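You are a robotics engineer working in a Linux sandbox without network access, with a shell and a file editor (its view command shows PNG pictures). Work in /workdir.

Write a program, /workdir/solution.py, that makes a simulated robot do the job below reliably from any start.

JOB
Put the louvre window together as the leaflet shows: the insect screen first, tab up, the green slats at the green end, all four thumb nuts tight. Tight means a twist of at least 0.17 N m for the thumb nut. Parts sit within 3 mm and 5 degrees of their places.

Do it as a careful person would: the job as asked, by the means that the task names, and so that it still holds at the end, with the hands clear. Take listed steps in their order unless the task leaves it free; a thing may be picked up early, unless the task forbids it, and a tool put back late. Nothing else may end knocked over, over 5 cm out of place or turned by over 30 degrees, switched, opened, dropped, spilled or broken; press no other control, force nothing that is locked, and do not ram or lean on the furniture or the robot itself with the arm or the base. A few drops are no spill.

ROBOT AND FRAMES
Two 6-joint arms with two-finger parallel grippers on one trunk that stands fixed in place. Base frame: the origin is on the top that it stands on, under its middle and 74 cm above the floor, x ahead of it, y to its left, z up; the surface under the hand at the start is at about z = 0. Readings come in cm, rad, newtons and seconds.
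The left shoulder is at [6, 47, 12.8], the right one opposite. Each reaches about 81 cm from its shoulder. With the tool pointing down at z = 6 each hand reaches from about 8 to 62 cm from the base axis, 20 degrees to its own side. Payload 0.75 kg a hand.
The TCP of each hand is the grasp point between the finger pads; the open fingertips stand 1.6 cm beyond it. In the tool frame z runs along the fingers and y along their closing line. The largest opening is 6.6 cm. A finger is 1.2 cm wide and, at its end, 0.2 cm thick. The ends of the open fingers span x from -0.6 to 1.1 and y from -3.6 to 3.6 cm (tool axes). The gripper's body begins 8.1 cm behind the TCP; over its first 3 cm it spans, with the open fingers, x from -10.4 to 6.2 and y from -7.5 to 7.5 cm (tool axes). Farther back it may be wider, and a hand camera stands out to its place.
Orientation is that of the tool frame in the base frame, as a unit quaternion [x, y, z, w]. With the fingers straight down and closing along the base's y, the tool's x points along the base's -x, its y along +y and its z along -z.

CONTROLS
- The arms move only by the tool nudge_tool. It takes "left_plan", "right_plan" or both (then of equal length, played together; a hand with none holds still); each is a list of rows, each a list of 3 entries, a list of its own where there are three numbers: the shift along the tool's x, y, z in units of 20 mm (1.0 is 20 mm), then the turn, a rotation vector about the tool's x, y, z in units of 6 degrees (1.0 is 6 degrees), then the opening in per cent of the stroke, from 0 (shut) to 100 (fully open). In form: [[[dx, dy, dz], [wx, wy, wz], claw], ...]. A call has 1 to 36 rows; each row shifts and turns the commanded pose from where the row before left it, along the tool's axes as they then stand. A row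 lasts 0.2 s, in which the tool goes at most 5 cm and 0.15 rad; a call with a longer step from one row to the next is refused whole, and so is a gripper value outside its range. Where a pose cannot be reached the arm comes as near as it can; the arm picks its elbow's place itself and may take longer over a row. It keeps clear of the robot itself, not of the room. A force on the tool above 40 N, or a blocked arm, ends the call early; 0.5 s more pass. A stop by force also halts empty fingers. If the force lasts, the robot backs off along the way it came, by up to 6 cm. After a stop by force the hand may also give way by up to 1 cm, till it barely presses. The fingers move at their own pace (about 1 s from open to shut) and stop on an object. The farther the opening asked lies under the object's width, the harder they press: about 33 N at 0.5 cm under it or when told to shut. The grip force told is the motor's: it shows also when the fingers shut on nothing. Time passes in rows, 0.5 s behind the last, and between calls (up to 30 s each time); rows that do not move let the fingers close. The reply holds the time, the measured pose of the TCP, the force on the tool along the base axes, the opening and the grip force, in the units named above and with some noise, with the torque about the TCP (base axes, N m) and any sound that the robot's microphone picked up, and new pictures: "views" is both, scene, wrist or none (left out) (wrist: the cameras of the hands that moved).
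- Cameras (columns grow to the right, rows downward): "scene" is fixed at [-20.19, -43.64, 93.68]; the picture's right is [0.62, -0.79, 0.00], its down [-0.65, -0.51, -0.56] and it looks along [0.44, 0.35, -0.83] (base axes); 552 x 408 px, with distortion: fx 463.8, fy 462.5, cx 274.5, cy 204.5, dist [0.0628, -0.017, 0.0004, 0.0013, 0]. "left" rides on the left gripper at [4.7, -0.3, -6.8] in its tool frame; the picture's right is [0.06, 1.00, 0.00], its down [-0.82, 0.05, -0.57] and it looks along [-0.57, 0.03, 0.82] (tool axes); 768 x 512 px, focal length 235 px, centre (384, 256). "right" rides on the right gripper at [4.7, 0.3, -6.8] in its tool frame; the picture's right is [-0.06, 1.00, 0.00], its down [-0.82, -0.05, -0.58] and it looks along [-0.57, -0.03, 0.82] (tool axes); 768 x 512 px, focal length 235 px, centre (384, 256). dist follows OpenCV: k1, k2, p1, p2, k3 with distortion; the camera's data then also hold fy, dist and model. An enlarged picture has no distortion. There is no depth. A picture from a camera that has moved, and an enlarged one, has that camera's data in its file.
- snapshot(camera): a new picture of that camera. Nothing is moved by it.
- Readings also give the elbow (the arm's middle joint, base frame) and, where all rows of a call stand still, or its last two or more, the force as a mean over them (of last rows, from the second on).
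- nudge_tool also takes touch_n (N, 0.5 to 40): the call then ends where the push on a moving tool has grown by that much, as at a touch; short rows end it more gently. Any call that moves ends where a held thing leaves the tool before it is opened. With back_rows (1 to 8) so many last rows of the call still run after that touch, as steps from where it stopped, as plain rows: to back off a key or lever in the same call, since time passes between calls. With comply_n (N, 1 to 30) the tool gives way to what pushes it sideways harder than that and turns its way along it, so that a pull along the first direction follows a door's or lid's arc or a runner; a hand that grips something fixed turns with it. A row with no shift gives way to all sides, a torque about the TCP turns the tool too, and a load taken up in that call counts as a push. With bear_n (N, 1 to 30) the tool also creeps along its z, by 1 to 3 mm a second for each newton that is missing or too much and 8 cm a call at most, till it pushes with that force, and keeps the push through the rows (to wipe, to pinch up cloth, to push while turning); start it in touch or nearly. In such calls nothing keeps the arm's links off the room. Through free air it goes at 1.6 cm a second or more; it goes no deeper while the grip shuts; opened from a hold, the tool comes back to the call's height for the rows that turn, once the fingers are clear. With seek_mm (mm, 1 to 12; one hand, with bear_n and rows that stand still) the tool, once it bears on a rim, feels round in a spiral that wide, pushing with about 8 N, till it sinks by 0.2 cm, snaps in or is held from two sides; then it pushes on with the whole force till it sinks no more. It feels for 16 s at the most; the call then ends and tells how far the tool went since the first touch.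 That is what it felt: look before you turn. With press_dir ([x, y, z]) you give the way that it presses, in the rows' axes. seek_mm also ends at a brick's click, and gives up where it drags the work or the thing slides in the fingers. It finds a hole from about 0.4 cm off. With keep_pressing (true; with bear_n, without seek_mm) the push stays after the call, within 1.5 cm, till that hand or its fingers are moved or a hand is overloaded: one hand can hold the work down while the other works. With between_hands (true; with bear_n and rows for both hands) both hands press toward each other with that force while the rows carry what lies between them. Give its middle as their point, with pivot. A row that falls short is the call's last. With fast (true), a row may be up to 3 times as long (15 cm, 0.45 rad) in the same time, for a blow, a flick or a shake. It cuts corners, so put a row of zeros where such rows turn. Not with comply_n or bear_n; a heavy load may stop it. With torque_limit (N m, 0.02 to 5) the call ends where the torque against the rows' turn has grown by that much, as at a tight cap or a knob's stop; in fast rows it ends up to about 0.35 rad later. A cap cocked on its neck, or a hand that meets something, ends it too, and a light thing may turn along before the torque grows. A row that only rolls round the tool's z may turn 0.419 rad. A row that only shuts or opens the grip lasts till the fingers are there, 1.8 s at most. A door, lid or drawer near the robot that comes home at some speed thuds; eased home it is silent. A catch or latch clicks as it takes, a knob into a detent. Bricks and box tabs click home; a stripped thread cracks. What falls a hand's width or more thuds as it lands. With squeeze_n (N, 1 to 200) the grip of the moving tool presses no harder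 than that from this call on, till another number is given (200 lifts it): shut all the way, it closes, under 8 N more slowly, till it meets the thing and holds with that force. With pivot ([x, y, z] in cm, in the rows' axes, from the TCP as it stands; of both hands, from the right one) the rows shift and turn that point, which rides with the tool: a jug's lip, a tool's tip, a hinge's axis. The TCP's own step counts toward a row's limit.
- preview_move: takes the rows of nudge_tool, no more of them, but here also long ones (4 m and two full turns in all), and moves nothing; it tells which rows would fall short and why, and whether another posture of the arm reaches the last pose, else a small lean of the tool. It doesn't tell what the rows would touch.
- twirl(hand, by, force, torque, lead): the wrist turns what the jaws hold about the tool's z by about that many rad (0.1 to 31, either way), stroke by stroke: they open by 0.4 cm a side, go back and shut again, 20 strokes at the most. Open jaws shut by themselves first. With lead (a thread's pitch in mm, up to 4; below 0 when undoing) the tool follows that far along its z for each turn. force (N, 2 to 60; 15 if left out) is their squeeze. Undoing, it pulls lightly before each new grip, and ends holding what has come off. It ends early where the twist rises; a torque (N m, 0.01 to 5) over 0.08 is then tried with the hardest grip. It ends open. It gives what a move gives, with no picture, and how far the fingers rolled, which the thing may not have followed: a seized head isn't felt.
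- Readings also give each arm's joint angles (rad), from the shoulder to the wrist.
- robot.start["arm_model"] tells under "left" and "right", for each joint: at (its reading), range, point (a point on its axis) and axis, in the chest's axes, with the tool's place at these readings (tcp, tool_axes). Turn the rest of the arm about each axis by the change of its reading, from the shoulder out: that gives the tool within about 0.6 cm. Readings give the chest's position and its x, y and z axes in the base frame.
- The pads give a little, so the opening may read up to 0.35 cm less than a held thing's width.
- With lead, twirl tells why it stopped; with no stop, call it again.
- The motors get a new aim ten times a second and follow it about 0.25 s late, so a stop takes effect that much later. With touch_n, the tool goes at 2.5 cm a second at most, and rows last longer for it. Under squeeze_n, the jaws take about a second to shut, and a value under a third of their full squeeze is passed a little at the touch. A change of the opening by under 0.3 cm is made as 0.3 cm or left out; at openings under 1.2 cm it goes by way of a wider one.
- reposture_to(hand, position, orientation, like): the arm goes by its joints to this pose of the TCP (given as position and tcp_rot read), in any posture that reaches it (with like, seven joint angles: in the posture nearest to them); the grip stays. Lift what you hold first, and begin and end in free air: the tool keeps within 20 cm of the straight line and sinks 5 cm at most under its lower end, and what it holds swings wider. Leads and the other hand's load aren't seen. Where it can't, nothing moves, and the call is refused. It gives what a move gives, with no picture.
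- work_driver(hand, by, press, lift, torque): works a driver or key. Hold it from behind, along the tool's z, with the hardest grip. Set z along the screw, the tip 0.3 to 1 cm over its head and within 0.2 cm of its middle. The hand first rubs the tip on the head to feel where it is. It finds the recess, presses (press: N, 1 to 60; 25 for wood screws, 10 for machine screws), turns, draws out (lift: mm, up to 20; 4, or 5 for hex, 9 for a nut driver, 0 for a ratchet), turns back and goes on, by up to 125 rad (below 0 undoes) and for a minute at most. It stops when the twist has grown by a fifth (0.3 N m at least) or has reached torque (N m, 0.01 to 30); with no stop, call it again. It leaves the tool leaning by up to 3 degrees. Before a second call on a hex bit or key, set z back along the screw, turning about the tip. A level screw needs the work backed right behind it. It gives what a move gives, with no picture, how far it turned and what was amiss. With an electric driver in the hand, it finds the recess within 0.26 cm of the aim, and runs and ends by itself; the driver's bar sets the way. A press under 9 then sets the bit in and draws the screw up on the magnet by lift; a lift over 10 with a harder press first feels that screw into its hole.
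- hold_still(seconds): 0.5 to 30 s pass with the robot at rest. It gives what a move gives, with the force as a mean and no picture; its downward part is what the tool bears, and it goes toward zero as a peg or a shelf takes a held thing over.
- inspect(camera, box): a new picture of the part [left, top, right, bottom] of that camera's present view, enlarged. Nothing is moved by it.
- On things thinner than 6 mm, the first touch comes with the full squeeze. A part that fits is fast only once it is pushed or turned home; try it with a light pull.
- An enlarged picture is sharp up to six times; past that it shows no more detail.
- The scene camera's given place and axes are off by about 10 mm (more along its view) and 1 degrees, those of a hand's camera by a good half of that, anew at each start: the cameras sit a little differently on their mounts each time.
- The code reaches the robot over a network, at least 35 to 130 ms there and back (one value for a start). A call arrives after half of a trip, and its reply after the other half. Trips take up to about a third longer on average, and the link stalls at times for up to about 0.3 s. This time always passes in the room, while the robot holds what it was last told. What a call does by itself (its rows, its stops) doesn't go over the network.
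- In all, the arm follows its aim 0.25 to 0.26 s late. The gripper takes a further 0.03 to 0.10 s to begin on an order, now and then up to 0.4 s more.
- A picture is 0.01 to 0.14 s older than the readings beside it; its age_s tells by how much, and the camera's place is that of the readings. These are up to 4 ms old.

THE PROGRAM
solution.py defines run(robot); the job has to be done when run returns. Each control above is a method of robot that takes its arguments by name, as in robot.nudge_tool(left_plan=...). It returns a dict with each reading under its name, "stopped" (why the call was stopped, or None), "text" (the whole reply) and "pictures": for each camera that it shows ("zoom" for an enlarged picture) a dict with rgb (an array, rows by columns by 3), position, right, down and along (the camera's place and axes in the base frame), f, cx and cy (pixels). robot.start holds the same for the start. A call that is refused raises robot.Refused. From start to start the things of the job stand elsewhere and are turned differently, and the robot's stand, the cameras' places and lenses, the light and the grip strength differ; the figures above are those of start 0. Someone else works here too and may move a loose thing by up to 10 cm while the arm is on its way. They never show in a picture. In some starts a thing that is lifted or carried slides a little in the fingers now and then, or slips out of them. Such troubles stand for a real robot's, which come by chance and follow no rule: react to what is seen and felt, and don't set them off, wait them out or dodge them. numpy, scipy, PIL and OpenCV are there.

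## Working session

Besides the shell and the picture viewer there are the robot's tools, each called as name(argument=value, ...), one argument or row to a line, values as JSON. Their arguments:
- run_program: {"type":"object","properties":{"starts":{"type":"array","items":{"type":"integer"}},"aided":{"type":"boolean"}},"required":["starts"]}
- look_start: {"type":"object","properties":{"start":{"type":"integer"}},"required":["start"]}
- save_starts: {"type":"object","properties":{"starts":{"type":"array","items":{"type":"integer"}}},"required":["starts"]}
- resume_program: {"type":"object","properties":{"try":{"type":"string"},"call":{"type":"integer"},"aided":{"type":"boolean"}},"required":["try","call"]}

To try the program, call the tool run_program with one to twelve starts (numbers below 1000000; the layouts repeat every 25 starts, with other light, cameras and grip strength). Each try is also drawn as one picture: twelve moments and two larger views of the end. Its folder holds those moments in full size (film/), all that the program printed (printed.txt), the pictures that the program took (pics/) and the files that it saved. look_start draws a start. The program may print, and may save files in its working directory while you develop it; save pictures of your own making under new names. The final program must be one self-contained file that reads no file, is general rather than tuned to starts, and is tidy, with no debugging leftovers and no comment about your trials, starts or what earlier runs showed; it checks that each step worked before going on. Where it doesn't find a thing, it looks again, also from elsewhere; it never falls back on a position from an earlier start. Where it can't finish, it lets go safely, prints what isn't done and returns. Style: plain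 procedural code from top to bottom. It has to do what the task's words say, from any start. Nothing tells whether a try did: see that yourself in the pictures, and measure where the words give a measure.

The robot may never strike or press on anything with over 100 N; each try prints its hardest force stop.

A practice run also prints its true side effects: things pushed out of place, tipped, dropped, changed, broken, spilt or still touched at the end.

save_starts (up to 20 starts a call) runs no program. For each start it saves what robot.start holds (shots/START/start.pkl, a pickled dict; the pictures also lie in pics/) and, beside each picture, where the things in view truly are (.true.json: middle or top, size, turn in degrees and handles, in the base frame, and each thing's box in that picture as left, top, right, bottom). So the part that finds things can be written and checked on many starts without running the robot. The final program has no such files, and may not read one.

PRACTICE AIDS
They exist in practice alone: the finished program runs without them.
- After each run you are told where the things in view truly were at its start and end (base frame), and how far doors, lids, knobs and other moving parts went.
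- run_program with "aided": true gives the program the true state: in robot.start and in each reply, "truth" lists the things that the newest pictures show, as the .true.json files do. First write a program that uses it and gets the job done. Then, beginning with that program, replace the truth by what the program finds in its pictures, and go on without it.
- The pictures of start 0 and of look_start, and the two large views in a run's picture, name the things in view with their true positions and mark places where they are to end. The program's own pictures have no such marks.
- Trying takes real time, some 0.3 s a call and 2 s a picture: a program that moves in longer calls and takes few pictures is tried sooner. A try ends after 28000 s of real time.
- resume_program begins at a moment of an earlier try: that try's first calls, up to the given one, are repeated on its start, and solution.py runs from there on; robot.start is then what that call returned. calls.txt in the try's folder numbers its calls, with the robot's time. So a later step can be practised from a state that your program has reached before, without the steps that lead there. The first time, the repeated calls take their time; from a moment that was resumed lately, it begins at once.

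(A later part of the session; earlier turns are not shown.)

```bash
cd /workdir && cat src/f_handling.py
```

```text
# ---------------------------------------------------------------- finding and handling parts

LEAST_SHARE = {"frame": 0.48, "screen": 0.55, "rack": 0.55, "slat": 0.55, "strip": 0.7, "nut": 0.55, "wheel": 0.65}
REPEATS = {"frame": GROOVE_PITCH * EX, "rack": SLOT_PITCH * EY, "strip": 2 * EX}      # shifts that look much alike


def build_in(frame, part):
    """Makes a part one with the frame: its edges take the place of those that it covers."""
    frame["parts"].append(part)
    if part["kind"] in ("slat", "strip"):
        rows, (low, high) = frame["shape"]["edges"], part["shape"]["boxes"][0]
        local = apply(inv(part["place"]), rows[:, :3])
        clear = ((local < low - 0.12) | (local > high + 0.12)).any(1)
        own = placed(part["shape"], part["place"])["edges"][::2]
        frame["shape"] = dict(frame["shape"], edges=np.vstack([rows[clear], own]))


def sightings(view, thing, others, radius):
    """All level things of this kind round its last place, nearest first: (pose, pose as this hand meets it, match)."""
    kind, reach = thing["kind"], int(np.clip(1.3 * view["f"] / gap(view["T"], thing["T"])[0], 10, 28))
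    yaws = [0.0] if kind == "nut" else yaw_of(thing["T"]) + np.arange(-90, 90, 4) * DEG
    guesses = search(view, thing, radius, yaws, 5) if radius else []
    fits = [best_fit(view, thing, [guess], others, reach=reach) for guess in [thing["T"], *guesses]]
    if radius and kind in REPEATS:
        best = max(fits, key=lambda item: merit(item[0]))[1]
        fits += [best_fit(view, thing, [best @ pose(k * REPEATS[kind])], others) for k in (-2, -1, 1, 2)]
    least = max(20, 0.55 * len(visible_edges(view, thing, [thing, *others])[0]))
    size, found = np.abs(thing["shape"]["edges"][:, :2]).max(0), []
    if radius < 20 or thing["kind"] != "nut": dev_log("spot", thing["kind"], least, [(result[0], result[1], T[:2, 3], yaw_of(T) / DEG) for result, T, _ in sorted(fits, key=lambda item: -merit(item[0]))[:3]]) #DEV
    for (share, count), T, camera in sorted(fits, key=lambda item: -merit(item[0])):
        apart = all((np.abs(inv(other) @ T)[:2, 3] > 1.8 * size).any() for other, _, _ in found)
        free = kind == "frame" or not radius or not inside(T[:3, 3] + EZ * 0.7, others)
        if share > LEAST_SHARE[kind] - (0 if radius else 0.12) and count > least and apart and free:
            found.append((T, view["T"] @ inv(camera) @ T, share))
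    if radius < 20 or thing["kind"] != "nut" or (found and thing["T"][2, 3] < 1): dev_draw([view], [dict(thing, T=seen) for _, seen, _ in found], others) #DEV
    return sorted(found, key=lambda item: gap(item[0], thing["T"])[0])


def spot(view, thing, others, radius):
    """Places a thing by this view: at the nearest of its good matches within the radius."""
    found = sightings(view, thing, others, radius)
    good = [item for item in found if item[2] > max(share for _, _, share in found) - 0.2]
    if good:
        thing["T"], thing["seen"], _ = good[0]
    return bool(good)


def watch(arm, target, yaw, dip, distance):
    """Takes an empty hand to where its camera has the target in full view."""
    arm["opening"] = 100.0
    travel(arm, in_reach(arm, viewpoint(target, yaw, dip, distance)), 18)


def find(arm, thing, yaw, others=()):
    """Looks for a thing from above where it is expected, and then from other places round about."""
    centre = thing["T"][:3, 3]
    for shift, swing in (((0, 0, 0), 0), ((0, 0, 0), 40), ((-6, 8, 0), 0), ((-6, -8, 0), 25), ((7, 0, 0), 0)):
        watch(arm, centre + shift, yaw + arm["side"] * swing * DEG, 68 * DEG, 30)
        view = look(arm)[0]
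        if spot(view, thing, others, 22):
            return view
    raise RuntimeError(f"the {thing['kind']} was not found")


def locate(arm, thing, others, places, heights, guesses=()):
    """Finds how a thing lies, level or not, that may have fallen near one of these places."""
    for place in places:
        centre, views, best = np.append(place[:2], 2.0), [], ((0.0, 0), None)
        for swing in (-35, 35):
            watch(arm, centre, bearing(arm, centre) + swing * DEG, 62 * DEG, 30)
            views += look(arm)
        level = [T for view in views for z in heights
                 for T in search(view, dict(thing, T=flat(*centre[:2], 0, z)), 18, np.arange(-90, 90, 4) * DEG, 3)]
        for guess in [*guesses, *level]:
            eyes, trial = [dict(view) for view in views], dict(thing, T=guess)
            for reach, play in ((16, 1.0), (6, 0.5)):
                freedoms = [freedom([trial], trial["T"], 0.7 * play, np.array([10, 4, 3]) * DEG * play)]
                freedoms += [freedom([eye], eye["tool"], 0.1 * play, 0.2 * DEG * play) for eye in eyes]
                result = fit(eyes, [trial], freedoms, others, reach)[0]
            dev_log("  locate", result, trial["T"][:3, 3], rotvec(trial["T"][:3, :3]) / DEG, "from", guess[:3, 3]) #DEV
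            face = apply(trial["T"], [(x, y, 0.2) for x in range(-7, 8) for y in (-2, -1, 0, 1, 2)])
            square = [eye for eye in eyes if abs(unit(eye["T"][:3, 3] - trial["T"][:3, 3]) @ trial["T"][:3, 2]) > 0.3]
            wood = thing["kind"] == "slat" and any(tint(eye, face) @ (1, 0, -1) > 0.28 for eye in square)
            if result[0] > 0.55: dev_log("  tint", [tint(eye, face) @ (1, 0, -1) for eye in square]) #DEV
            if result[1] > 50 and merit(result) > merit(best[0]) and not wood:
                best = (result, trial["T"])
        dev_draw(views, [dict(thing, T=best[1])] if best[1] is not None else [], others, "loc") #DEV
        if best[0][0] > LEAST_SHARE[thing["kind"]]:
            T, top = best[1], apply(best[1], EZ * thing["shape"]["boxes"][0, 1, 2])
            thing["T"] = flat(*top[:2], yaw_of(T)) if T[2, 3] < 0.3 and T[2, 2] > 0.9 else T
            dev_log("NOTE located", thing["kind"], best[0], best[1][:3, 3], rotvec(best[1][:3, :3]) / DEG) #DEV
            return
    raise RuntimeError(f"the {thing['kind']} was not found")


def stray(A, B, points):
    """How far these points lie apart in the two poses, at most, along each axis of the second."""
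    return np.abs(apply(inv(B) @ A, points) - points).max(0)


def settle(arm, goal, onward, points, tolerance, tries):
    """Brings the tool to rest with these points of it near their goal. As the joints stick, each try backs every
    joint off a little and lets it come in the way that it will go on."""
    q, behind = joints_for(arm, goal), joints_for(arm, shifted(goal, -onward))
    if q is None or behind is None:
        raise RuntimeError(f"the {arm['name']} hand cannot reach {goal[:3, 3].round(1)}")
    behind = behind + 0.008 * np.sign(behind - q)
    approach = [true_pose(arm, q + (behind - q) * share) for share in (1, 0.65, 0.35, 0.15, 0.05, 0)]
    for k in range(tries):
        follow(arm, straight(arm["tool"], approach[0]) + approach, rest=2)
        dev_log("  settle", stray(arm["tool"], goal, points), (arm["q"] - q) * 1000) #DEV
        if (stray(arm["tool"], goal, points) < np.array(tolerance) * (1 + 0.1 * k)).all():
            break
    relax(arm)


def shut_on(arm, thickness, squeeze=200):
    """Shuts the fingers; tells whether they hold something of this thickness."""
    set_grip(arm, 0, squeeze_n=squeeze)
    dev_log("  width", arm["width"]) #DEV
    return max(thickness - 0.35, 0.4 * thickness) < arm["width"] < thickness + 0.15


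def take(arm, thing, grasp, opening, thickness, others=(), radius=4, by_edges=False):
    """Grips a thing at a pose given in its own axes, checking on the way that it still lies there; a thin one is
    taken gently by its edges, with the fingertips on what it lies on. Gives its pose in the tool's axes."""
    tips = np.array([(0, side * opening / 2, TIPS) for side in (1, -1)])
    for _ in range(4):
        before, arm["opening"] = thing["T"], opening / STROKE * 100
        travel(arm, thing["T"] @ grasp @ pose(-EZ * 5))
        if not spot(look(arm)[0], thing, others, radius) or gap(before, thing["T"])[0] > 3:
            raise RuntimeError(f"the {thing['kind']} is no longer where it was")
        if gap(before, thing["T"])[0] > 1.5:
            continue
        settle(arm, thing["seen"] @ grasp, (thing["seen"] @ grasp)[:3, 2], tips, (0.1, 0.15, 0.12), 4)
        before = thing["T"]
        there = spot(look(arm)[0], thing, others, 0) and gap(before, thing["T"])[0] < 0.4
        if there and gap(arm["tool"], thing["seen"] @ grasp)[0] < 0.7:
            dev_log("gripped", thing["kind"], (inv(thing["seen"] @ grasp) @ arm["tool"])[:3, 3]) #DEV
            for width in (opening, thickness + 0.2) if by_edges else ():
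                set_grip(arm, width)
                send(arm, still_rows(arm, 8), bear_n=4)
                dev_log("  pressed", (inv(thing["seen"] @ grasp) @ arm["tool"])[:3, 3], DEV["reply"][arm["name"] + "_ft_force"]) #DEV
            if shut_on(arm, thickness, 15 if by_edges else 200):
                grip = inv(arm["tool"]) @ thing["seen"]
                return shifted(grip, EY * (inv(grasp) - grip)[1, 3])
            set_grip(arm, opening)
        dev_log("NOTE take again", thing["kind"], there, gap(arm["tool"], thing["seen"] @ grasp)) #DEV
        back_off(arm, 5)
    raise RuntimeError(f"the {thing['kind']} could not be gripped")


def back_off(arm, distance):
    move(arm, in_reach(arm, arm["tool"] @ pose(-EZ * distance)), step=1, free=False)


def hold(arm, part, grip):
    arm.update({"held": part, "grip": grip, "held width": arm["width"]})


def lift(arm, part, grip):
    hold(arm, part, grip)
    part["taken from"] = arm["tool"] @ grip
    move(arm, shifted(arm["tool"], EZ * 2.5), step=0.6, free=False)


def set_down(arm, T, opening):
    """Lowers the held part till it rests at this pose, and lets go."""
    goal = T @ inv(arm["grip"])
    settle(arm, shifted(goal, EZ * 0.4), -EZ, arm["grip"][None, :3, 3], (0.2, 0.2, 0.3), 3)
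    move(arm, shifted(goal, -EZ * 0.15), step=0.3, free=False)
    let_go(arm, opening)


def put_back(arm):
    """Lowers the held part to where it was taken from, feeling to both sides for a slot on the way."""
    goal = arm["held"]["taken from"] @ inv(arm["grip"])
    settle(arm, shifted(goal, EZ * 1.6), -EZ, arm["grip"][None, :3, 3], (0.1, 0.07, 0.3), 4)
    feeling = [shifted(goal, EZ * z + goal[:3, 1] * aside) for z, aside in ((1.1, 0), (1, 0.4), (0.9, -0.4), (0.7, 0), (0, 0))]
    move(arm, *feeling, step=0.2, free=False)
    dev_log("put back", (arm["tool"] - goal)[:3, 3], DEV["reply"][arm["name"] + "_ft_force"]) #DEV
    let_go(arm, min(arm["width"] + 1.5, STROKE))
    back_off(arm, 6)


def hand_over(giver, taker, grasp, thickness):
    """The other hand takes the held part in the air, at a pose given in the part's own axes."""
    part, taker["opening"] = giver["held"], 55.0
    goal = part["T"] @ grasp
    travel(taker, goal @ pose(-EZ * 7))
    settle(taker, goal, goal[:3, 2], np.zeros((1, 3)), (0.2, 0.15, 0.2), 3)
    if not shut_on(taker, thickness):
        raise RuntimeError(f"the {part['kind']} could not be handed over")
    grip = inv(taker["tool"]) @ part["T"]
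    let_go(giver, min(giver["width"] + 2, STROKE))
    hold(taker, part, shifted(grip, EY * (inv(grasp) - grip)[1, 3]))
    back_off(giver, 7)


def relate(frame, part, arm, watcher):
    """Looks from both hands how the part lies in the frame, and how in the fingers if it is held."""
    views, about, best = look(arm, watcher), arm["tool"] if arm["held"] else part["T"], None
    for slip, swing in ((1, 0), (3, 0), (2, 10), (2, -10)):
        local, eyes = dict(frame, T=frame["seen"]), [dict(view) for view in views]
        trial = dict(part, T=about @ pose(R=turn(EY * swing * DEG)) @ inv(about) @ part["T"])
        for reach, play, loose in ((10 + 5 * slip, 1.0, slip), (5, 0.5, 0.5)):
            freedoms = [freedom([local], local["T"], np.array([0.3, 0.3, 0.15]) * play, np.array([0.4, 0.4, 1]) * DEG * play),
                        freedom([trial], about, np.array([0.3, 0.1, 0.3]) * loose, np.array([1, 3, 1]) * DEG * loose),
                        freedom(eyes[1:], eyes[1]["tool"], 0.3 * play, 0.6 * DEG * play)]
            results = fit(eyes, [local, trial], freedoms, (), reach)
        rel = inv(local["T"]) @ trial["T"] #DEV
        if slip < 2: dev_draw(eyes, [local, trial]) #DEV
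        dev_log("relate", part["kind"], results, "off place", (inv(part["place"]) @ rel)[:3, 3], rotvec((inv(part["place"]) @ rel)[:3, :3]) / DEG, "grip", (inv(arm["tool"]) @ trial["T"])[:3, 3], rotvec((inv(trial["T"]) @ part["T"])[:3, :3]) / DEG, "frame", local["T"][:3, 3], rotvec(local["T"][:3, :3]) / DEG) #DEV
        if results[0][0] > 0.42 and results[1][0] > (best[0] + 0.03 if best else 0.47):
            best = (results[1][0], local["T"], trial["T"])
        if best and best[0] > max(LEAST_SHARE[part["kind"]], 0.6) + 0.1:
            break
    if not best:
        raise RuntimeError(f"the {part['kind']} is not where it should be")
    _, frame["seen"], part["T"] = best
    if arm["held"]:
        slid = inv(arm["grip"]) @ inv(arm["tool"]) @ part["T"] #DEV
        if gap(arm["grip"], inv(arm["tool"]) @ part["T"])[0] > 0.6 or (part["kind"] != "nut" and gap(arm["grip"], inv(arm["tool"]) @ part["T"])[1] > 5 * DEG): dev_log("NOTE slid", part["kind"], slid[:3, 3], rotvec(slid[:3, :3]) / DEG) #DEV
        arm["grip"] = inv(arm["tool"]) @ part["T"]
    return inv(frame["seen"]) @ part["T"]


def tool_for(arm, frame, place):
    """The tool pose that puts the held part at this place in the frame."""
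    return frame["seen"] @ place @ inv(arm["grip"])


def bring(arm, frame, place):
    """Carries the held part to hang at a place over the frame."""
    frame["seen"] = frame["T"]
    low = min(apply(arm["held"]["T"], arm["held"]["shape"]["edges"][:, :3])[:, 2]) - arm["tool"][2, 3]
    travel(arm, in_reach(arm, tool_for(arm, frame, place)), STUD_TOP + 2.5 - low)


def enter(arm, frame, watcher, flush, across, corners, aside=(0.3, -0.35, -0.25), bias=(0, 0, 0), guided=False):
    """Works the held part into an opening that it barely fits, from the place where it is flush with the rim:
    one end dips in, is drawn against its wall, and then the other end follows."""
    def stage(near, far, shift):
        tilt = np.cross(EZ, across) * (far - near) / np.ptp(corners @ across)
        return tool_for(arm, frame, flush @ pose(shift - EZ * (near + far) / 2, turn(tilt)))

    onward, part = -(frame["seen"] @ flush)[:3, 2], arm["held"]
    for change in (0, 0, 0.1, -0.1, 0.15, -0.15):
        first, second, third = np.outer(aside, across) + bias + change * np.cross(EZ, across)
        if guided:
            move(arm, stage(-0.6, -1.5, first), step=0.5, free=False)
        else:
            settle(arm, stage(-0.6, -1.8, first), onward, apply(arm["grip"], corners), (0.15, 0.15, 0.35), 4)
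        move(arm, stage(0.8, -0.5, first), stage(0.8, -0.5, second), stage(1.0, 1.0, third), step=0.5, free=False)
        depths = -apply(inv(flush) @ relate(frame, part, arm, watcher), corners)[:, 2]
        dev_log("entered", part["kind"], depths, DEV["reply"][arm["name"] + "_ft_force"]) #DEV
        if depths.min() > 0.4:
            return
        move(arm, shifted(arm["tool"], -1.8 * onward), step=0.5, free=False)
        relate(frame, part, arm, watcher)
    raise RuntimeError(f"the {part['kind']} does not go into the frame")


def let_go(arm, opening):
    relax(arm)
    arm["held"] = None
    set_grip(arm, opening)


def in_place(frame, part, place, corners):
    """Counts the part as built in if this pose in the frame is its place."""
    dev_log("left", part["kind"], stray(place, part["place"], corners)) #DEV
    if (stray(place, part["place"], corners) < (0.8, 0.8, 0.35)).all():
        if part["kind"] == "strip":
            part["place"] = flat(*place[:2, 3], yaw_of(place), FRAME_H)
        build_in(frame, part)
        return True
    return False


def leave(arm, frame, watcher, corners, opening):
    """Takes the held part the rest of the way to its place, lets go and checks that it lies there."""
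    part = arm["held"]
    for push in (0, 0.2, 0.4):
        move(arm, tool_for(arm, frame, part["place"] @ pose(-EZ * push)), step=0.7, free=False)
        let_go(arm, opening)
        move(arm, shifted(arm["tool"], 6 * (frame["seen"] @ part["place"])[:3, 2]), step=1)
        if in_place(frame, part, relate(frame, part, arm, watcher), corners):
            return
        move(arm, part["T"] @ inv(arm["grip"]), step=1)
        if not shut_on(arm, arm["held width"] + 0.15):
            break
        hold(arm, part, inv(arm["tool"]) @ part["T"])
    raise RuntimeError(f"the {part['kind']} does not go home")
```

```bash
cd /workdir && cat src/g_steps.py
```

```text
# ---------------------------------------------------------------- the steps of the leaflet

def facing(T, yaw):
    """This pose or its half turn, whichever points more nearly this way."""
    return T if abs(wrap(yaw_of(T) - yaw)) <= np.pi / 2 else T @ flat(0, 0, np.pi)


def right_way_up(T, height):
    """The pose of a part that is the same both ways up, with its z pointing upward."""
    return T if T[2, 2] > 0 else T @ pose(EZ * height, turn(EX * np.pi))


def trail(part):
    """The places round which a lost part is looked for: where it was taken, and where it was last held."""
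    first, last = part.get("taken from", part["T"])[:3, 3], part["T"][:3, 3]
    return [first, last, (first + last) / 2 + EX * 6, (first + last) / 2 - EX * 6]


def fit_screen(left, right, frame, screen, again):
    screen["place"] = inv(frame["T"]) @ facing(frame["T"], 0) @ pose(EZ * LEDGE_H)
    corners, heading = np.array([(x, y, 0) for x, y in oblong(SCREEN_L, SCREEN_W)]), yaw_of(screen["place"])
    if not right["held"]:
        if again:
            locate(right, screen, [frame], trail(screen), (0, 4, FRAME_H), [frame["T"] @ screen["place"]])
        else:
            find(right, screen, 90 * DEG, [frame])
        screen["T"] = facing(screen["T"], yaw_of(frame["T"] @ screen["place"]))
        if in_place(frame, screen, inv(frame["T"]) @ screen["T"], corners):
            return
        grasp = upright(0, 0, TIPS + 0.85, 90 * DEG)
        lift(right, screen, take(right, screen, grasp, 3.5, 2 * TAB_HALF[0], [frame], 0 if again else 4))
    bring(right, frame, flat(0, 0, heading, STUD_TOP + 1.5))
    watch(left, frame["T"][:3, 3] + EZ * 6, -70 * DEG, 42 * DEG, 35)
    relate(frame, screen, right, left)
    enter(right, frame, left, flat(0, 0, heading, FRAME_H), EY, corners)
    enter(right, frame, left, flat(0, 0, heading, RAIL_H), EX, corners, guided=True)
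    leave(right, frame, left, corners, 3.0)


def survey_rack(left, frame):
    """Finds the board with the slats; gives it with its slats in the order of fitting, the green ones first."""
    slats = [{"kind": "slat", "mix": ANY, "number": number} for number in range(6)]
    rack = {"kind": "rack", "shape": rack_shape(slats), "T": flat(*frame["T"][:2, 3] + (0, 24), -90 * DEG)}
    for yaw in (-45, -20, -65):
        view = find(left, rack, yaw * DEG, [frame])
        tops = [apply(rack["seen"] @ slot(k), np.linspace((-7.5, 0, SLAT[2] - 0.5), (7.5, 0, SLAT[2] - 0.5))) for k in range(6)]
        greens = np.array([tint(view, points) @ (-1, 1, 0) for points in tops])
        order = np.argsort(-greens)
        dev_log("greens", greens) #DEV
        if np.isfinite(greens).all() and greens[order[1]] - greens[order[2]] > 0.12:
            rack["slats"] = [slats[k] for k in [*sorted(order[:2]), *sorted(order[2:])]]
            for k, slat in enumerate(rack["slats"]):
                mix = GREEN if k < 2 else ANY
                slat.update(mix=mix, shape=slat_shape(mix), place=groove(k))
            return rack
    raise RuntimeError("the green slats cannot be told from the white ones")


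def groove(k, out=0.0):
    """The pose in the frame of a slat in the k-th groove from the green end, drawn out by so much."""
    return pose(GROOVE_END - k * GROOVE_PITCH * EX - out * GROOVE_DOWN, np.column_stack([EY, -GROOVE_UP, -GROOVE_DOWN]))


def turn_frame(left, right, frame, rack, again):
    """Slides the frame round till its grooves slope away from the left arm, which can then reach into them."""
    edge = apply(rack["T"], [(x, y, 0) for x, y in oblong(*BOARD_HALF)])[:, 1].min()
    goal = flat(25, min(edge - FRAME_L - 1.8, -4), -90 * DEG)
    side = -np.sign(frame["T"][1, 1] + 0.3 * frame["T"][0, 1])
    grip = take(right, frame, upright(0, side * STUD_Y, FRAME_H - 0.4, np.pi), 5.5, FRAME_W - LINER_IN)
    stages = [right["tool"] @ grip, goal]
    if gap(*stages)[1] > 20 * DEG:
        stages[1:1] = [flat(25, edge - 22, yaw) for yaw in (yaw_of(frame["T"]), yaw_of(goal))]
    else:
        stages[1] = goal @ flat(0, 0, 0.6 * yaw_of(inv(frame["T"]) @ goal))      # the frame lags in the fingers
    follow(right, [T @ inv(grip) for A, B in zip(stages, stages[1:]) for T in straight(A, B, 1.0)], free=False)
    let_go(right, 5.5)
    back_off(right, 7)
    frame["T"] = goal
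    find(right, frame, 55 * DEG)
    dev_log("turned", frame["T"][:2, 3], yaw_of(frame["T"]) / DEG, "goal", goal[:2, 3]) #DEV
    if gap(frame["T"], goal)[0] > 1.5 or gap(frame["T"], goal)[1] > 8 * DEG:
        raise RuntimeError("the frame could not be turned")


def slat_grasp():
    return upright(-2.3, 0, SLAT[2] - 1.4, 0)


def locate_slat(left, frame, rack, slat):
    """Finds a slat that may have fallen: in its slot, leaning on a neighbour, lying down, or where it was let go."""
    home = rack["T"] @ slot(slat["number"])
    guesses = [home]
    for side in (1, -1):
        guesses += [home @ pose((side * along, 0, 0.65), turn(-EY * side * 4.3 * DEG)) for along in (1, 2.5, 4)]
        guesses += [home @ pose((along, side * foot, BOARD_H - SLOT_FOOT), turn(-EX * side * lean * DEG))
                    for foot, lean in ((-1.2, 68), (0, 52), (1.2, 33)) for along in (0, -2)]
    if gap(slat.setdefault("T", home), frame["T"] @ slat["place"])[0] < 2:
        guesses.append(slat["T"])
    lying = {"kind": "slat", "shape": placed(slat["shape"], LYING)}
    heights = (0, 1, BOARD_H, SLOT_FOOT + SLAT[2], FRAME_H)
    locate(left, lying, [rack, frame], trail(slat), heights, [T @ inv(LYING) for T in guesses])
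    slat["T"] = facing(right_way_up(lying["T"] @ LYING, SLAT[2]), yaw_of(home))
    return dict(lying, T=right_way_up(lying["T"], 2 * SLAT[1]))


def take_leaning_slat(left, slat, neighbour):
    """Squeezes a slat upright against the neighbour that it leans on, and takes it where it then stands higher."""
    along, foot = (inv(neighbour) @ slat["T"])[:2, 3]

    def tool(across, z):
        return neighbour @ upright(along, np.sign(foot) * across, z - SLOT_FOOT + TIPS, 0)

    widths = np.linspace(min(abs(foot) + 1.5, STROKE), 1.4, 9)
    left["opening"] = widths[0] / STROKE * 100
    travel(left, tool(widths[0] / 2 - 0.7, 8))
    settle(left, tool(widths[0] / 2 - 0.7, BOARD_H), -EZ, np.zeros((1, 3)), (0.3, 0.15, 0.1), 3)
    for width in widths[1:]:
        left["opening"] = width / STROKE * 100
        move(left, tool(width / 2 - 0.7, BOARD_H + 0.05), step=0.2, free=False)
        dev_log("  squeeze", left["width"], (left["tool"] - tool(width / 2 - 0.7, BOARD_H))[:3, 3], DEV["reply"]["left_ft_force"], DEV["reply"]["left_gripper_force"]) #DEV
    dev_draw(look(left), [], [], "sq") #DEV
    move(left, tool(0.1, SLOT_FOOT + SLAT[2] + 0.25), tool(0.35, SLOT_FOOT + SLAT[2] + 0.25), step=0.5)
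    if not shut_on(left, 2 * SLAT[1]):
        raise RuntimeError("a leaning slat could not be gripped")
    lift(left, slat, inv(tool(0, left["tool"][2, 3] - TIPS)) @ neighbour @ pose((along, 0, BOARD_H - SLOT_FOOT)))


def take_lying_slat(left, rack, lying, others):
    """Takes a slat by its long edges. On the board, where its neighbours leave the fingers no room, the fingertips
    first drag it lengthwise till its end is clear."""
    lying["T"], end = facing(lying["T"], bearing(left, lying["T"][:3, 3])), 0.0
    slope, (along, _, height) = lying["T"][2, 1], (inv(facing(rack["T"], yaw_of(lying["T"]))) @ lying["T"])[:3, 3]
    if height > BOARD_H - 0.4 and abs(slope) < 0.1:
        end, left["opening"] = -4.5, 60.0
        pressing, pull = lying["T"] @ upright(0, 0, TIPS + 0.6, 90 * DEG), -lying["T"][:3, 0] * (7 + along)
        travel(left, pressing)
        send(left, still_rows(left, 8), bear_n=3)
        dev_log("  bearing", (inv(pressing) @ left["tool"])[:3, 3], DEV["reply"]["left_ft_force"]) #DEV
        follow(left, straight(left["tool"], shifted(left["tool"], pull), 0.4), free=False, bear_n=3)
        dev_log("  dragged", (inv(pressing) @ left["tool"])[:3, 3], DEV["reply"]["left_ft_force"]) #DEV
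        lying["T"] = shifted(lying["T"], pull)
    grasp = upright(end, np.clip(slope, -0.2, 0.2), TIPS + 0.4 + 0.5 * abs(slope), 0)
    return take(left, lying, grasp, STROKE, SLAT[2], others, 0, by_edges=True)


def change_grip(left, right, slat, shown):
    """The right hand holds the slat by its end and stands it up, while the left one takes it anew by its faces."""
    meeting = flat(28, 12, -90 * DEG, 24) @ pose(R=turn(-EY * 30 * DEG))
    travel(left, meeting @ shown @ inv(left["grip"]))
    hand_over(left, right, upright(SLAT[0] - 0.6, 0, SLAT[2] / 2, np.pi, 90 * DEG), 2 * SLAT[1])
    move(right, meeting @ pose(-EZ * SLAT[2] / 2) @ inv(right["grip"]))
    hand_over(right, left, slat_grasp(), 2 * SLAT[1])
    park(right)


def recover_slat(left, right, rack, slat, lying, standing, others):
    """Gets a slat into the left hand, whether it stands, leans on one of those that stand, or lies."""
    top = apply(slat["T"], EZ * SLAT[2])
    props = [T for T in (rack["T"] @ slot(other["number"]) for other in standing) if abs(apply(inv(T), top)[1]) < 1.2]
    if props and top[2] > BOARD_H + 1.2 and slat["T"][2, 3] < BOARD_H + 1:
        take_leaning_slat(left, slat, props[0])
        change_grip(left, right, slat, pose(-EZ * SLAT[2] / 2))
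    elif slat["T"][2, 2] > np.cos(40 * DEG):
        lift(left, slat, take(left, slat, slat_grasp(), 2.4, 2 * SLAT[1], others, 0))
    else:
        lift(left, slat, take_lying_slat(left, rack, lying, others) @ LYING)
        change_grip(left, right, slat, LYING)


def fit_slat(left, right, frame, rack, k, again):
    slat, ends = rack["slats"][k], np.array([(e * SLAT[0], 0, 0) for e in (1, -1)])
    if again and not left["held"]:
        rack["shape"] = rack_shape(rack["slats"][k + 1:])
        find(left, rack, -60 * DEG, [frame])
        lying = locate_slat(left, frame, rack, slat)
        if in_place(frame, slat, inv(frame["T"]) @ slat["T"], ends + EZ * SLAT[2]):
            return
        recover_slat(left, right, rack, slat, lying, rack["slats"][k + 1:], [rack, frame])
    elif not left["held"]:
        rack["shape"], stand = rack_shape(rack["slats"][k:]), slot(slat["number"])
        lift(left, slat, take(left, rack, stand @ slat_grasp(), 2.4, 2 * SLAT[1], [frame]) @ stand)
    bring(left, frame, groove(k, 9))
    watch(right, apply(frame["T"], groove(k, 8.6)[:3, 3] + EZ * 2), 110 * DEG, (50 if k < 5 else 38) * DEG, 24)
    relate(frame, slat, left, right)
    mouth = (FRAME_H - GROOVE_END[2]) / np.sin(GROOVE_SLOPE)
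    enter(left, frame, right, groove(k, mouth), EX, ends, bias=(0, 0.12, 0))
    leave(left, frame, right, ends + EZ * SLAT[2], 1.5)


def fit_strip(left, right, frame, strip, side, again):
    strip["place"], flush = [flat(0, side * STUD_Y, np.pi, z) for z in (FRAME_H, STUD_TOP)]
    holes = np.array([(e * STUD_X, 0, 0) for e in (1, -1)])
    if not right["held"]:
        if again:
            locate(right, strip, [frame], trail(strip), (0, STRIP_REST, 4, FRAME_H + 0.5))
        else:
            find(right, strip, 45 * DEG, [frame])
        if in_place(frame, strip, facing(inv(frame["T"]) @ strip["T"], np.pi), holes):
            return
        strip["T"] = facing(strip["T"], 30 * DEG)
        grasp = upright(-2.2, 0, TIPS + (0.05 if strip["T"][2, 3] > 0.9 else 0.3), 0)
        lift(right, strip, take(right, strip, grasp, 4.0, 2 * STRIP[1], (), 0 if again else 4))
    bring(right, frame, flush @ pose(EZ * 2))
    watch(left, apply(frame["T"], (-2, side * STUD_Y, STUD_TOP)), (-50 if side > 0 else -115) * DEG, 42 * DEG, 28)
    relate(frame, strip, right, left)
    enter(right, frame, left, flush, EX, holes, aside=(-0.1, 0.1, 0))
    leave(right, frame, left, holes, 4.0)
    park(left)


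def by_distance(arms, point):
    return sorted(arms, key=lambda arm: np.linalg.norm(point - arm["shoulder"]))


def overlook(arms, centre, dip, distance):
    """A view of this place from the hand that is nearer to it; the other one makes room."""
    arm, idle = by_distance(arms, centre)
    park(idle)
    watch(arm, centre, bearing(arm, centre), dip, distance)
    return look(arm)[0]


def nuts_in_sight(view, centre, others, ways):
    """The loose nuts round a place, on the table, the board or a cover strip; the nearest comes first. The ways
    in which they may lie are given as quarter turns from upright."""
    found, nuts = [], []
    for z in (0, BOARD_H, SEAT):
        for turns in ways:
            kind, form = ("wheel", wheel_shape()) if turns == 1 else ("nut", nut_shape(turns == 2))
            model = {"kind": kind, "shape": form, "T": flat(*centre[:2], 0, z), "turns": turns}
            found += [(share - 0.04 * turns, dict(model, T=T)) for T, _, share in sightings(view, model, others, 20)
                      if z == 0 or inside(T[:3, 3] - EZ * 0.3, others)]
    for share, nut in sorted(found, key=lambda item: -item[0]):
        dev_log("  nut", share, nut["T"][:3, 3], "OVER" if nut["turns"] else "") #DEV
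        if all(gap(nut["T"], other["T"])[0] > 2 for other in nuts):
            nuts.append(nut)
    return sorted(nuts, key=lambda nut: np.linalg.norm(nut["T"][:3, 3] - centre))


def find_nuts(arms, frame, rack, places):
    """Looks at these places, round the board and round the frame till it sees a loose nut, last for one on its rim;
    gives it and its neighbours."""
    around = [rack["T"][:3, 3] + (x, y, 0) for x, y in ((3, 15), (20, 8), (-16, 8), (-8, 17), (13, 17), (-22, -2), (20, -3))]
    around += [frame["T"][:3, 3] + (x, y, 0) for x, y in ((-14, 0), (0, -19), (16, -6))]
    for ways in ((0, 2), (1,)):
        for centre in np.maximum([*places, *around], (8, -60, 0)) * (1, 1, 0):
            for nut in nuts_in_sight(overlook(arms, centre, 72 * DEG, 32), centre, [frame, rack], ways):
                place = nut["T"][:3, 3]
                nuts = nuts_in_sight(overlook(arms, place, 52 * DEG, 22), place, [frame, rack], ways)
                if nuts and np.linalg.norm(nuts[0]["T"][:3, 3] - place) < 3:
                    return nuts
    raise RuntimeError("a thumb nut was not found")


def nut_grasp(yaw, lean=0.0, height=0.95):
    return upright(0, 0, height, yaw, lean) @ pose(-EZ)


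def nut_approach(arm, frame, rack, nuts):
    """How to turn and lean the hand over the first nut so that it has room; it leans only where it must."""
    T = nuts[0]["T"]
    blocks = [(frame, (FRAME_L, FRAME_W, STUD_TOP)), (rack, (*BOARD_HALF, BOARD_H))]
    blocks = [(thing["T"], size) for thing, size in blocks if not inside(T[:3, 3] - EZ * 0.3, [thing]) or T[2, 3] < 1]
    blocks += [(other["T"], (NUT_R, NUT_R, NUT_H)) for other in nuts[1:]]
    hand = [(x, y, z) for z, ends, half in HAND for x in ends for y in np.linspace(-half, half, 5)]

    def worth(way):
        tool, room = T @ nut_grasp(*way), 1.5
        for place, size in blocks:
            beyond = np.abs(apply(inv(place) @ tool, hand)) - size
            room = min(room, (np.linalg.norm(np.maximum(beyond, 0), axis=1) + np.minimum(beyond.max(1), 0)).min())
        strain = 20 * sum(gap(in_reach(arm, tool), tool)) + 0.3 * abs(way[0] - ahead)
        return room - strain - (way[1] != 0) - abs(way[1])

    ahead = wrap(bearing(arm, T[:3, 3]) - yaw_of(T))
    yaws = [np.pi * round(ahead / np.pi)] if nuts[0]["turns"] == 1 else ahead + np.arange(-90, 91, 15) * DEG
    return max(((yaw, lean * DEG) for yaw in yaws for lean in range(-24, 25, 8)), key=worth)


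def turn_nut_over(arm, nut, stand):
    """Rolls a nut that stands between the open fingers from its top onto its rim, and from there onto its hub."""
    for middle, grip_height, next_middle in ((0.6, 0.9, NUT_R), (NUT_R, NUT_R, 0.98))[-nut["turns"]:]:
        grasp, rest = stand @ nut_grasp(0, -37 * DEG, grip_height), stand @ pose(EZ * next_middle, turn(-EY * 85 * DEG))
        move(arm, shifted(arm["tool"], EZ), shifted(grasp, EZ))
        settle(arm, grasp, -EZ, EZ[None], (0.15, 0.2, 0.15), 4)
        if not shut_on(arm, 2 * NUT_R):
            raise RuntimeError("a thumb nut could not be turned over")
        hold(arm, nut, inv(arm["tool"]) @ stand @ pose(EZ * middle))
        move(arm, shifted(arm["tool"], EZ * 1.2), shifted(rest @ inv(arm["grip"]), EZ * 1.2))
        set_down(arm, rest, 4.4)


def fetch_nut(arms, frame, rack, nut, stud):
    """Takes a loose nut from straight above, unless one sits on the stud already. One that has fallen over, or that
    the hand has to lean for, is first stood in the open: on the board, or where the screen lay."""
    places = trail(nut)[1::-1] if "T" in nut else []
    for _ in range(4):
        nuts = find_nuts(arms, frame, rack, places)
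        nut.update(nuts[0])
        if np.linalg.norm(apply(inv(frame["T"]), nut["T"][:3, 3])[:2] - stud) < 1:
            return
        arm = by_distance(arms, nut["T"][:3, 3])[0]
        yaw, lean = nut_approach(arm, frame, rack, nuts)
        dev_log("approach", nut["T"][:3, 3], yaw / DEG, lean / DEG) #DEV
        lift(arm, nut, take(arm, nut, nut_grasp(yaw, lean), 4.0, 2 * NUT_R, [frame, rack]))
        if not lean and not nut["turns"]:
            return
        dev_log("NOTE to the board", nut["taken from"][:2, 3], lean / DEG, nut["turns"]) #DEV
        stand = flat(*rack["T"][:2, 3], 0, BOARD_H) if arm["side"] > 0 else flat(*frame["T"][:2, 3] + (8, -22), 0)
        travel(arm, shifted(stand @ flat(0, 0, -yaw) @ inv(arm["grip"]), EZ * 2))
        set_down(arm, stand @ flat(0, 0, -yaw), 4.4)
        if nut["turns"]:
            turn_nut_over(arm, nut, stand)
        back_off(arm, 5)
        places = [stand[:3, 3]]
    raise RuntimeError("no thumb nut could be taken upright")


def nut_place(arm, frame, stud, z):
    """The pose in the frame of the held nut over a point, with the hand's camera looking along the frame."""
    turned = flat(0, 0, 0 if arm["side"] > 0 else np.pi) @ upright(0, 0, 0, 0) @ arm["grip"]
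    return flat(*stud, yaw_of(turned), z)


def pass_nut(left, right, frame, nut):
    """The left hand sets its nut down on a cover strip, where the right hand takes it."""
    nut["place"] = nut_place(left, frame, (-4, -STUD_Y), SEAT)
    bring(left, frame, nut["place"] @ pose(EZ * 3))
    watch_nut(right, frame, nut)
    relate(frame, nut, left, right)
    set_down(left, frame["seen"] @ nut["place"], 4.0)
    back_off(left, 4)
    park(left)
    nut["T"] = flat(*(frame["T"] @ nut["place"])[:2, 3], 0, SEAT)
    lift(right, nut, take(right, nut, nut_grasp(90 * DEG), 4.0, 2 * NUT_R, [frame], 3))


def watch_nut(watcher, frame, nut):
    target = apply(frame["T"], nut["place"][:3, 3])
    watch(watcher, target, np.arctan2(target[1] - 48 * watcher["side"], target[0] - 27), 28 * DEG, 27)


def start_nut(arm, frame, watcher, stud):
    """Presses the held nut lightly onto the pointed tip of its stud; gives the height of its base."""
    nut = arm["held"]
    nut["place"], flush = [nut_place(arm, frame, stud, z) for z in (SEAT, STUD_TOP)]
    bring(arm, frame, flush @ pose(EZ * 3))
    watch_nut(watcher, frame, nut)
    relate(frame, nut, arm, watcher)
    for change in ((0, 0), (0, 0), (0.1, 0), (-0.1, 0), (0, 0.1), (0, -0.1)):
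        aim = flush @ pose((*change, 0))
        settle(arm, tool_for(arm, frame, aim @ pose(EZ * 0.4)), -EZ, arm["grip"][None, :3, 3], (0.07, 0.07, 0.3), 6)
        move(arm, tool_for(arm, frame, aim @ pose(-EZ * 0.4)), step=0.3, free=False)
        offset = (inv(flush) @ relate(frame, nut, arm, watcher))[:3, 3]
        dev_log("started", offset, DEV["reply"][arm["name"] + "_ft_force"]) #DEV
        if np.hypot(*offset[:2]) < 0.22 and offset[2] < -0.09:
            return frame["seen"][2, 3] + STUD_TOP - 0.2
        move(arm, shifted(arm["tool"], EZ * 1.5), step=0.5, free=False)
        relate(frame, nut, arm, watcher)
    raise RuntimeError("a nut does not go onto its stud")


def regrip_nut(arm, base, angle):
    """Opens, rolls back to this angle and grips the nut again, whose base is at that height. An odd number of
    quarter turns between two grips keeps the hand centred on it."""
    centre = np.append(arm["tool"][:2, 3], base + TIPS + 0.6)
    let_go(arm, 4.8)
    roll(arm, angle)
    if np.abs(arm["tool"][:3, 3] - centre).max() > 0.2:
        settle(arm, pose(centre, arm["tool"][:3, :3]), -0.5 * EZ, np.zeros((1, 3)), (0.15, 0.15, 0.2), 4)
    return shut_on(arm, 2 * NUT_R)


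def resume_nut(arm, frame, watcher, nut, stud):
    """Grips a nut anew that sits on its stud; gives the height of its base."""
    frame["seen"], nut["place"], arm["opening"] = frame["T"], flat(*stud, 0, SEAT), 70.0
    nut["T"] = frame["T"] @ nut["place"] @ pose(EZ * 0.3)
    travel(arm, upright(*nut["T"][:2, 3], SEAT + 5, bearing(arm, nut["T"][:3, 3])))
    watch_nut(watcher, frame, nut)
    base = frame["seen"][2, 3] + max(relate(frame, nut, arm, watcher)[2, 3], SEAT)
    around = pose((*nut["T"][:2, 3], base + TIPS + 0.6), arm["tool"][:3, :3])
    settle(arm, around, -EZ, np.zeros((1, 3)), (0.15, 0.15, 0.2), 4)
    if not shut_on(arm, 2 * NUT_R):
        raise RuntimeError("a thumb nut could not be gripped")
    return base


def tighten(arm, frame, base):
    """Screws the nut down stroke by stroke from this height; gives the twist that it takes in the end."""
    sense, torque = np.sign(arm["axis"][5] @ arm["home"][:3, 2]), arm["name"] + "_torque"
    seat, arm["held"] = frame["seen"][2, 3] + SEAT, None
    for stroke in range(14):
        start = arm["q"][5]
        reply = roll(arm, 2.3 * sense, 0.2, torque_limit=0.14)
        base = max(base - abs(arm["q"][5] - start) * PITCH, seat)
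        dev_log("stroke", arm["tool"][:3, 3], arm["q"][5], arm["width"], reply[arm["name"] + "_ft_force"], reply[torque]) #DEV
        if reply["stopped"] or reply[torque][2] > TIGHT:
            break
        if not regrip_nut(arm, base, -2.3 * sense):
            return 0.0
        if stroke < 1:
            move(arm, shifted(arm["tool"], -EZ * 0.15), free=False)
    twists = []
    for _ in range(4):
        for _ in range(2):
            twists.append(roll(arm, arm["aim"][5] + 0.2 * sense, 0.1)[torque][2])
            dev_log("twist", twists, arm["tool"][:3, 3], arm["q"][5], arm["width"]) #DEV
            if twists[-1] > 1.75 * TIGHT:
                return twists[-1]
        if not regrip_nut(arm, base, arm["q"][5] - np.copysign(np.pi / 2, arm["q"][5])):
            break
    return max(twists)


def fit_nut(left, right, frame, rack, nut, stud, again):
    if not left["held"] and not right["held"]:
        fetch_nut((left, right), frame, rack, nut, stud)
    arm, watcher = by_distance((left, right), apply(frame["T"], (*stud, 0)))
    if right["held"]:
        arm, watcher = right, left
    elif left["held"] and arm is right:
        pass_nut(left, right, frame, nut)
    base = start_nut(arm, frame, watcher, stud) if arm["held"] else resume_nut(arm, frame, watcher, nut, stud)
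    twist_reached = tighten(arm, frame, base)
    let_go(arm, 4.0)
    nut["T"] = flat(*arm["tool"][:2, 3], 0, frame["seen"][2, 3] + SEAT)
    frame["seen"] = shifted(frame["seen"], (nut["T"] - frame["seen"] @ nut["place"])[:3, 3])
    back_off(arm, 3)
    place = relate(frame, nut, arm, watcher)
    dev_log("nut done", twist_reached, (place - nut["place"])[:3, 3]) #DEV
    if twist_reached < 1.35 * TIGHT or gap(place, nut["place"])[0] > 0.3:
        raise RuntimeError("a thumb nut is not tight")
    build_in(frame, nut)
    frame["T"] = flat(*frame["seen"][:2, 3], yaw_of(frame["seen"]))
    park(right)
```

```bash
cd /workdir && cat src/h_run.py; cat xdrop.py; cat ed.py rp.py
```

```text
# ---------------------------------------------------------------- the job

def stand_clear(arms):
    """Draws both hands back from the work and parks them; what they hold they keep."""
    for arm in sorted(arms, key=lambda hand: hand["held"] is not None):
        if not arm["held"]:
            set_grip(arm, min(arm["width"] + 1.5, STROKE))
        if arm["tool"][2, 3] < 15 or arm["other"]["held"]:
            back_off(arm, 7)
        park(arm)


def persist(step, left, right, frame, *things):
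    """Does a step; where it goes wrong, looks where the frame is and begins it anew."""
    for tries in range(6):
        try:
            if tries:
                stand_clear((left, right))
                looker = left if right["held"] else right
                find(looker, frame, -looker["side"] * 55 * DEG)
                park(looker)
            return step(left, right, frame, *things, again=tries > 0)
        except RuntimeError as trouble:
            last = trouble
            dev_log("NOTE retry", trouble) #DEV
    raise last


def give_up(arms):
    """Puts what the hands hold back where it was taken, and parks them."""
    stand_clear(arms)
    for arm in arms:
        if arm["held"]:
            travel(arm, shifted(arm["held"]["taken from"] @ inv(arm["grip"]), EZ * 3))
            put_back(arm)
            park(arm)


def run(robot):
    left, right = arms = wake(robot)
    frame = {"kind": "frame", "shape": frame_shape(), "T": flat(31, -5, 0), "parts": []}
    undone = ["the insect screen", "the slats", "the cover strips", "the thumb nuts"]
    cell = {"arms": arms, "frame": frame} #DEV
    try:
        calibrate(arms, frame)
        dev_save("cal", cell) #DEV
        rack = survey_rack(left, frame)
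        cell["rack"] = rack #DEV
        park(left)

        screen = {"kind": "screen", "shape": screen_shape(), "T": flat(*frame["T"][:2, 3] - (0, 23), 0)}
        persist(fit_screen, left, right, frame, screen)
        park(left)
        undone.pop(0)
        dev_save("screen", cell) #DEV

        persist(turn_frame, left, right, frame, rack)
        park(right)
        for k in range(6):
            dev_save(f"slat{k}", cell) #DEV
            persist(fit_slat, left, right, frame, rack, k)
        park(left)
        undone.pop(0)

        for side in (1, -1):
            dev_save(f"strip{side}", cell) #DEV
            strip = {"kind": "strip", "shape": strip_shape(), "T": flat(36, frame["T"][1, 3] - 36, 0, STRIP_REST)}
            persist(fit_strip, left, right, frame, strip, side)
        park(right)
        undone.pop(0)

        rack["shape"] = rack_shape([])
        for stud in ((-STUD_X, STUD_Y), (STUD_X, -STUD_Y), (STUD_X, STUD_Y), (-STUD_X, -STUD_Y)):
            dev_save(f"nut{len(frame['parts']) - 9}", cell) #DEV
            persist(fit_nut, left, right, frame, rack, {}, stud)
        undone.pop(0)
        park(left)
        print("The louvre window is together.")
    except (RuntimeError, robot.Refused) as trouble:
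        print(f"Stopped, as {trouble}. Not done: {', '.join(undone) or 'parking the hands'}.")
        dev_log("FAILED", trouble) #DEV
        try:
            give_up(arms)
        except (RuntimeError, robot.Refused) as trouble:
            print(f"The hands could not be cleared, as {trouble}.")
    dev_summary() #DEV
_lift=lift
DROPPED=set();RNG=[]
def lift(arm,part,grip):
    _lift(arm,part,grip)
    if not RNG: RNG.append(np.random.default_rng(SEED+int(abs(part['T'][0,3])*1000)))
    rng=RNG[0]
    if id(part) in DROPPED or part['kind'] not in KINDS: return
    DROPPED.add(id(part));DEV.setdefault('keep',[]).append(part)
    if rng.uniform()>KINDS[part['kind']]: return
    h=rng.uniform(2,9);side=rng.normal(size=3)*(0.12,0.12,0)*(1+h/4)
    T=in_reach(arm,shifted(arm['tool'],EZ*h+side))@pose(R=turn(rng.normal(size=3)*1.5*DEG))
    if rng.uniform()<FAR:
        T=in_reach(arm,shifted(T,EZ*(15-T[2,3])));move(arm,T)
        T=in_reach(arm,shifted(T,unit((np.array([25,-6,15])-T[:3,3]))*rng.uniform(2,14)))
    move(arm,T)
    arm['held']=None;w=arm['width']
    set_grip(arm,w+1.2);set_grip(arm,0)
    part['T']=arm['tool']@arm['grip']
    look(arm)
    ts=[t for t in DEV['truth'] if part['kind'] in t['name'] and 'board' not in t['name'] and 'rest' not in t['name'] and 'cover nut' not in t['name']]
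    t=min(ts,key=lambda t:np.hypot(*(np.array(t['centre'][:2])-T[:2,3]))-10*(t['tilt']>8 and t['centre'][1]>9 and part['kind']=='slat')) if ts else None
    dev_log('NOTE DROP',part['kind'],T[:3,3].round(0),t and (t['centre'],t['yaw'],t['tilt'],t['foot_top_z']))
    raise RuntimeError('dropped')
def dev_summary():
    for l in open('log.txt').read().split('\n'):
        if ('STOP' in l and 'torque grew' not in l) or 'FAILED' in l or ('NOTE' in l and 'retry dropped' not in l and 'located' not in l): print(l[:4]+l[11:120].replace('.00','').replace('NOTE ',''))
def sub(p,a,b):
    p='/workdir/src/'+p;s=open(p).read();assert s.count(a)>=1,(p,a);open(p,'w').write(s.replace(a,b))
def cut(p,a,b,new):
    p='/workdir/src/'+p;s=open(p).read();i=s.index(a);j=s.index(b,i) if b else len(s);open(p,'w').write(s[:i]+new+s[j:])
import sys,re
run,a,b=sys.argv[1],int(sys.argv[2]),int(sys.argv[3])
for l in open(f'/workdir/runs/{run}/replies.txt'):
    m=re.match(r'--- (\d+) (\w+)',l)
    if not m or not a<=int(m[1])<=b: continue
    g=lambda k:(re.search(k+r': ([^|]*)',l) or [0,''])[1].strip()
    ex=[p.strip() for p in l.split('|') if not re.match(r'\s*(---.*time|left_|right_|left joints|right joints)',p)]
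    print(m[1],m[2][0],g('time'),g('_position'),'F',g('_ft_force'),'T',g('_torque'),'w',g('_width'),g('angles'),' '.join(ex)[:200])
```

```bash
cd /workdir && grep -n -E "SAVED|NOTE|FAILED|STOP" runs/056_start60/log.txt | head -30; sed -n 145,160p runs/056_start60/calls.txt | cut -c1-150; python3 rp.py 056_start60 146 156 | cut -c1-220
```

```text
18:  42  100.0 SAVED cal
41:  79  171.4 SAVED screen
49:  96  209.4 SAVED slat0
63: 120  258.5 SAVED slat1
76: 143  302.6 SAVED slat2
82: 151  318.5 STOP left stopped in row 7 (left hand): the held thing left the tool; the commanded pose is now the measured one
83: 152  320.4 NOTE lost slat [21.71 18.01 15.35] from [21.65 15.91 0.48]
84: 152  320.4 NOTE retry the slat slipped out of the fingers
145: 172  359.6 NOTE located slat (0.74 232) [22.58 15.35 2.03] [-1.55 1.05 -89.79]
157: 189  403.2 NOTE take again slat True (0.87 0.02)
163: 198  419.2 NOTE take again slat False (0.11 0.00)
167: 205  430.0 NOTE take again slat False (0.04 0.00)
171: 212  440.8 NOTE take again slat False (0.65 0.00)
172: 213  442.7 NOTE retry the slat could not be gripped
233: 232  478.2 NOTE located slat (0.75 231) [23.42 16.63 2.40] [120.64 -131.73 -1.53]
235: 232  478.2 NOTE retry the left hand has no way to [23.4 16.6  0.2]
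296: 250  512.4 NOTE located slat (0.75 231) [23.40 16.61 2.11] [1.12 1.59 84.91]
298: 250  512.4 STOP left stopped in row 15 (left hand): the force on the tool passed its limit at 46 N (the readings are from after the stop); the commanded pose is now the measured one
299: 251  519.6 NOTE retry the left hand was stopped on its way
360: 270  553.8 NOTE located slat (0.75 232) [23.34 18.24 2.30] [-11.08 -9.80 84.56]
365: 276  567.9 NOTE take again slat False (0.75 0.00)
369: 283  578.4 NOTE take again slat False (0.74 0.00)
377: 296  604.0 NOTE take again slat True (1.05 0.02)
382: 304  617.2 NOTE take again slat False (0.13 0.00)
383: 305  619.2 NOTE retry the slat could not be gripped
448: 324  654.4 NOTE located slat (0.84 165) [34.50 17.63 6.55] [11.08 11.22 84.26]
453: 330  669.1 NOTE take again slat False (1.08 0.00)
457: 337  678.9 NOTE take again slat False (0.86 0.00)
461: 344  688.6 NOTE take again slat False (0.83 0.00)
465: 351  698.2 NOTE take again slat False (0.75 0.00)
145 309.8 s reposture_to
146 310.6 s nudge_tool
147 313.7 s nudge_tool
148 314.5 s nudge_tool
149 315.3 s nudge_tool
150 316.7 s nudge_tool
151 318.5 s nudge_tool
152 320.4 s nudge_tool
153 321.6 s nudge_tool
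154 327.1 s nudge_tool
155 327.9 s reposture_to
156 328.8 s nudge_tool
157 334.0 s nudge_tool
158 334.8 s reposture_to
159 337.8 s nudge_tool
160 338.6 s reposture_to
146 l 310.6 [21.47, 18.42, 9.89] F [-1.5, 0.9, 0.2] T [0.04, 0.03, 0.05] w 2.41 [1.08, -0.014, 0.0, 2.035, -0.01, 1.124, -0.489] 
147 l 313.7 [21.43, 18.45, 4.64] F [1.0, 0.5, 1.4] T [0.12, 0.03, -0.04] w 2.41 [1.082, 0.082, 0.0, 2.117, -0.012, 0.953, -0.489] 
148 l 314.5 [21.44, 18.44, 4.63] F [-0.4, 0.5, 0.0] T [-0.04, 0.0, 0.0] w 2.41 [1.082, 0.082, 0.0, 2.117, -0.012, 0.951, -0.489] 
149 l 315.3 [21.45, 18.43, 4.63] F [0.3, 0.5, -0.3] T [-0.01, 0.04, 0.03] w 2.41 [1.082, 0.082, 0.0, 2.117, -0.012, 0.951, -0.489] 
150 l 316.7 [21.45, 18.43, 4.64] F [-0.2, -0.9, 0.4] T [-0.04, 0.05, 0.02] w 0.21 [1.082, 0.082, 0.0, 2.117, -0.012, 0.951, -0.489] 
151 l 318.5 [21.42, 18.48, 6.83] F [-0.1, 0.0, -2.8] T [-0.05, -0.05, -0.02] w 0.21 [1.082, 0.044, 0.0, 2.077, -0.012, 1.04, -0.49] 
152 l 320.4 [21.57, 18.25, 15.24] F [0.8, 1.8, -2.5] T [-0.05, -0.04, 0.0] w 0.0 [1.08, -0.059, 0.0, 1.895, -0.01, 1.328, -0.483] stopped in row 7 (left hand): the held thing left the tool; the commanded pose is now the 
153 l 321.6 [21.59, 18.23, 15.26] F [0.3, -0.9, 0.2] T [0.04, 0.05, 0.01] w 1.5 [1.08, -0.059, 0.0, 1.895, -0.01, 1.326, -0.483] 
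154 l 327.1 [23.83, 36.16, 21.73] F [2.3, -2.9, 2.9] T [-0.05, -0.07, 0.01] w 1.5 [0.559, -0.487, 0.0, 2.072, -0.012, 1.576, 0.55] 
155 l 327.9 [23.78, 36.24, 21.7] F [0.2, -0.6, -0.5] T [0.04, 0.01, 0.01] w 1.5 [0.557, -0.487, 0.0, 2.072, -0.012, 1.578, 0.552] 
156 r 328.8 [27.73, -20.45, 25.03] F [-0.7, -1.2, -0.1] T [0.0, -0.05, 0.01] w 6.58 [0.698, -0.147, 0.0, 1.702, 0.326, 1.475, -1.234] 
```

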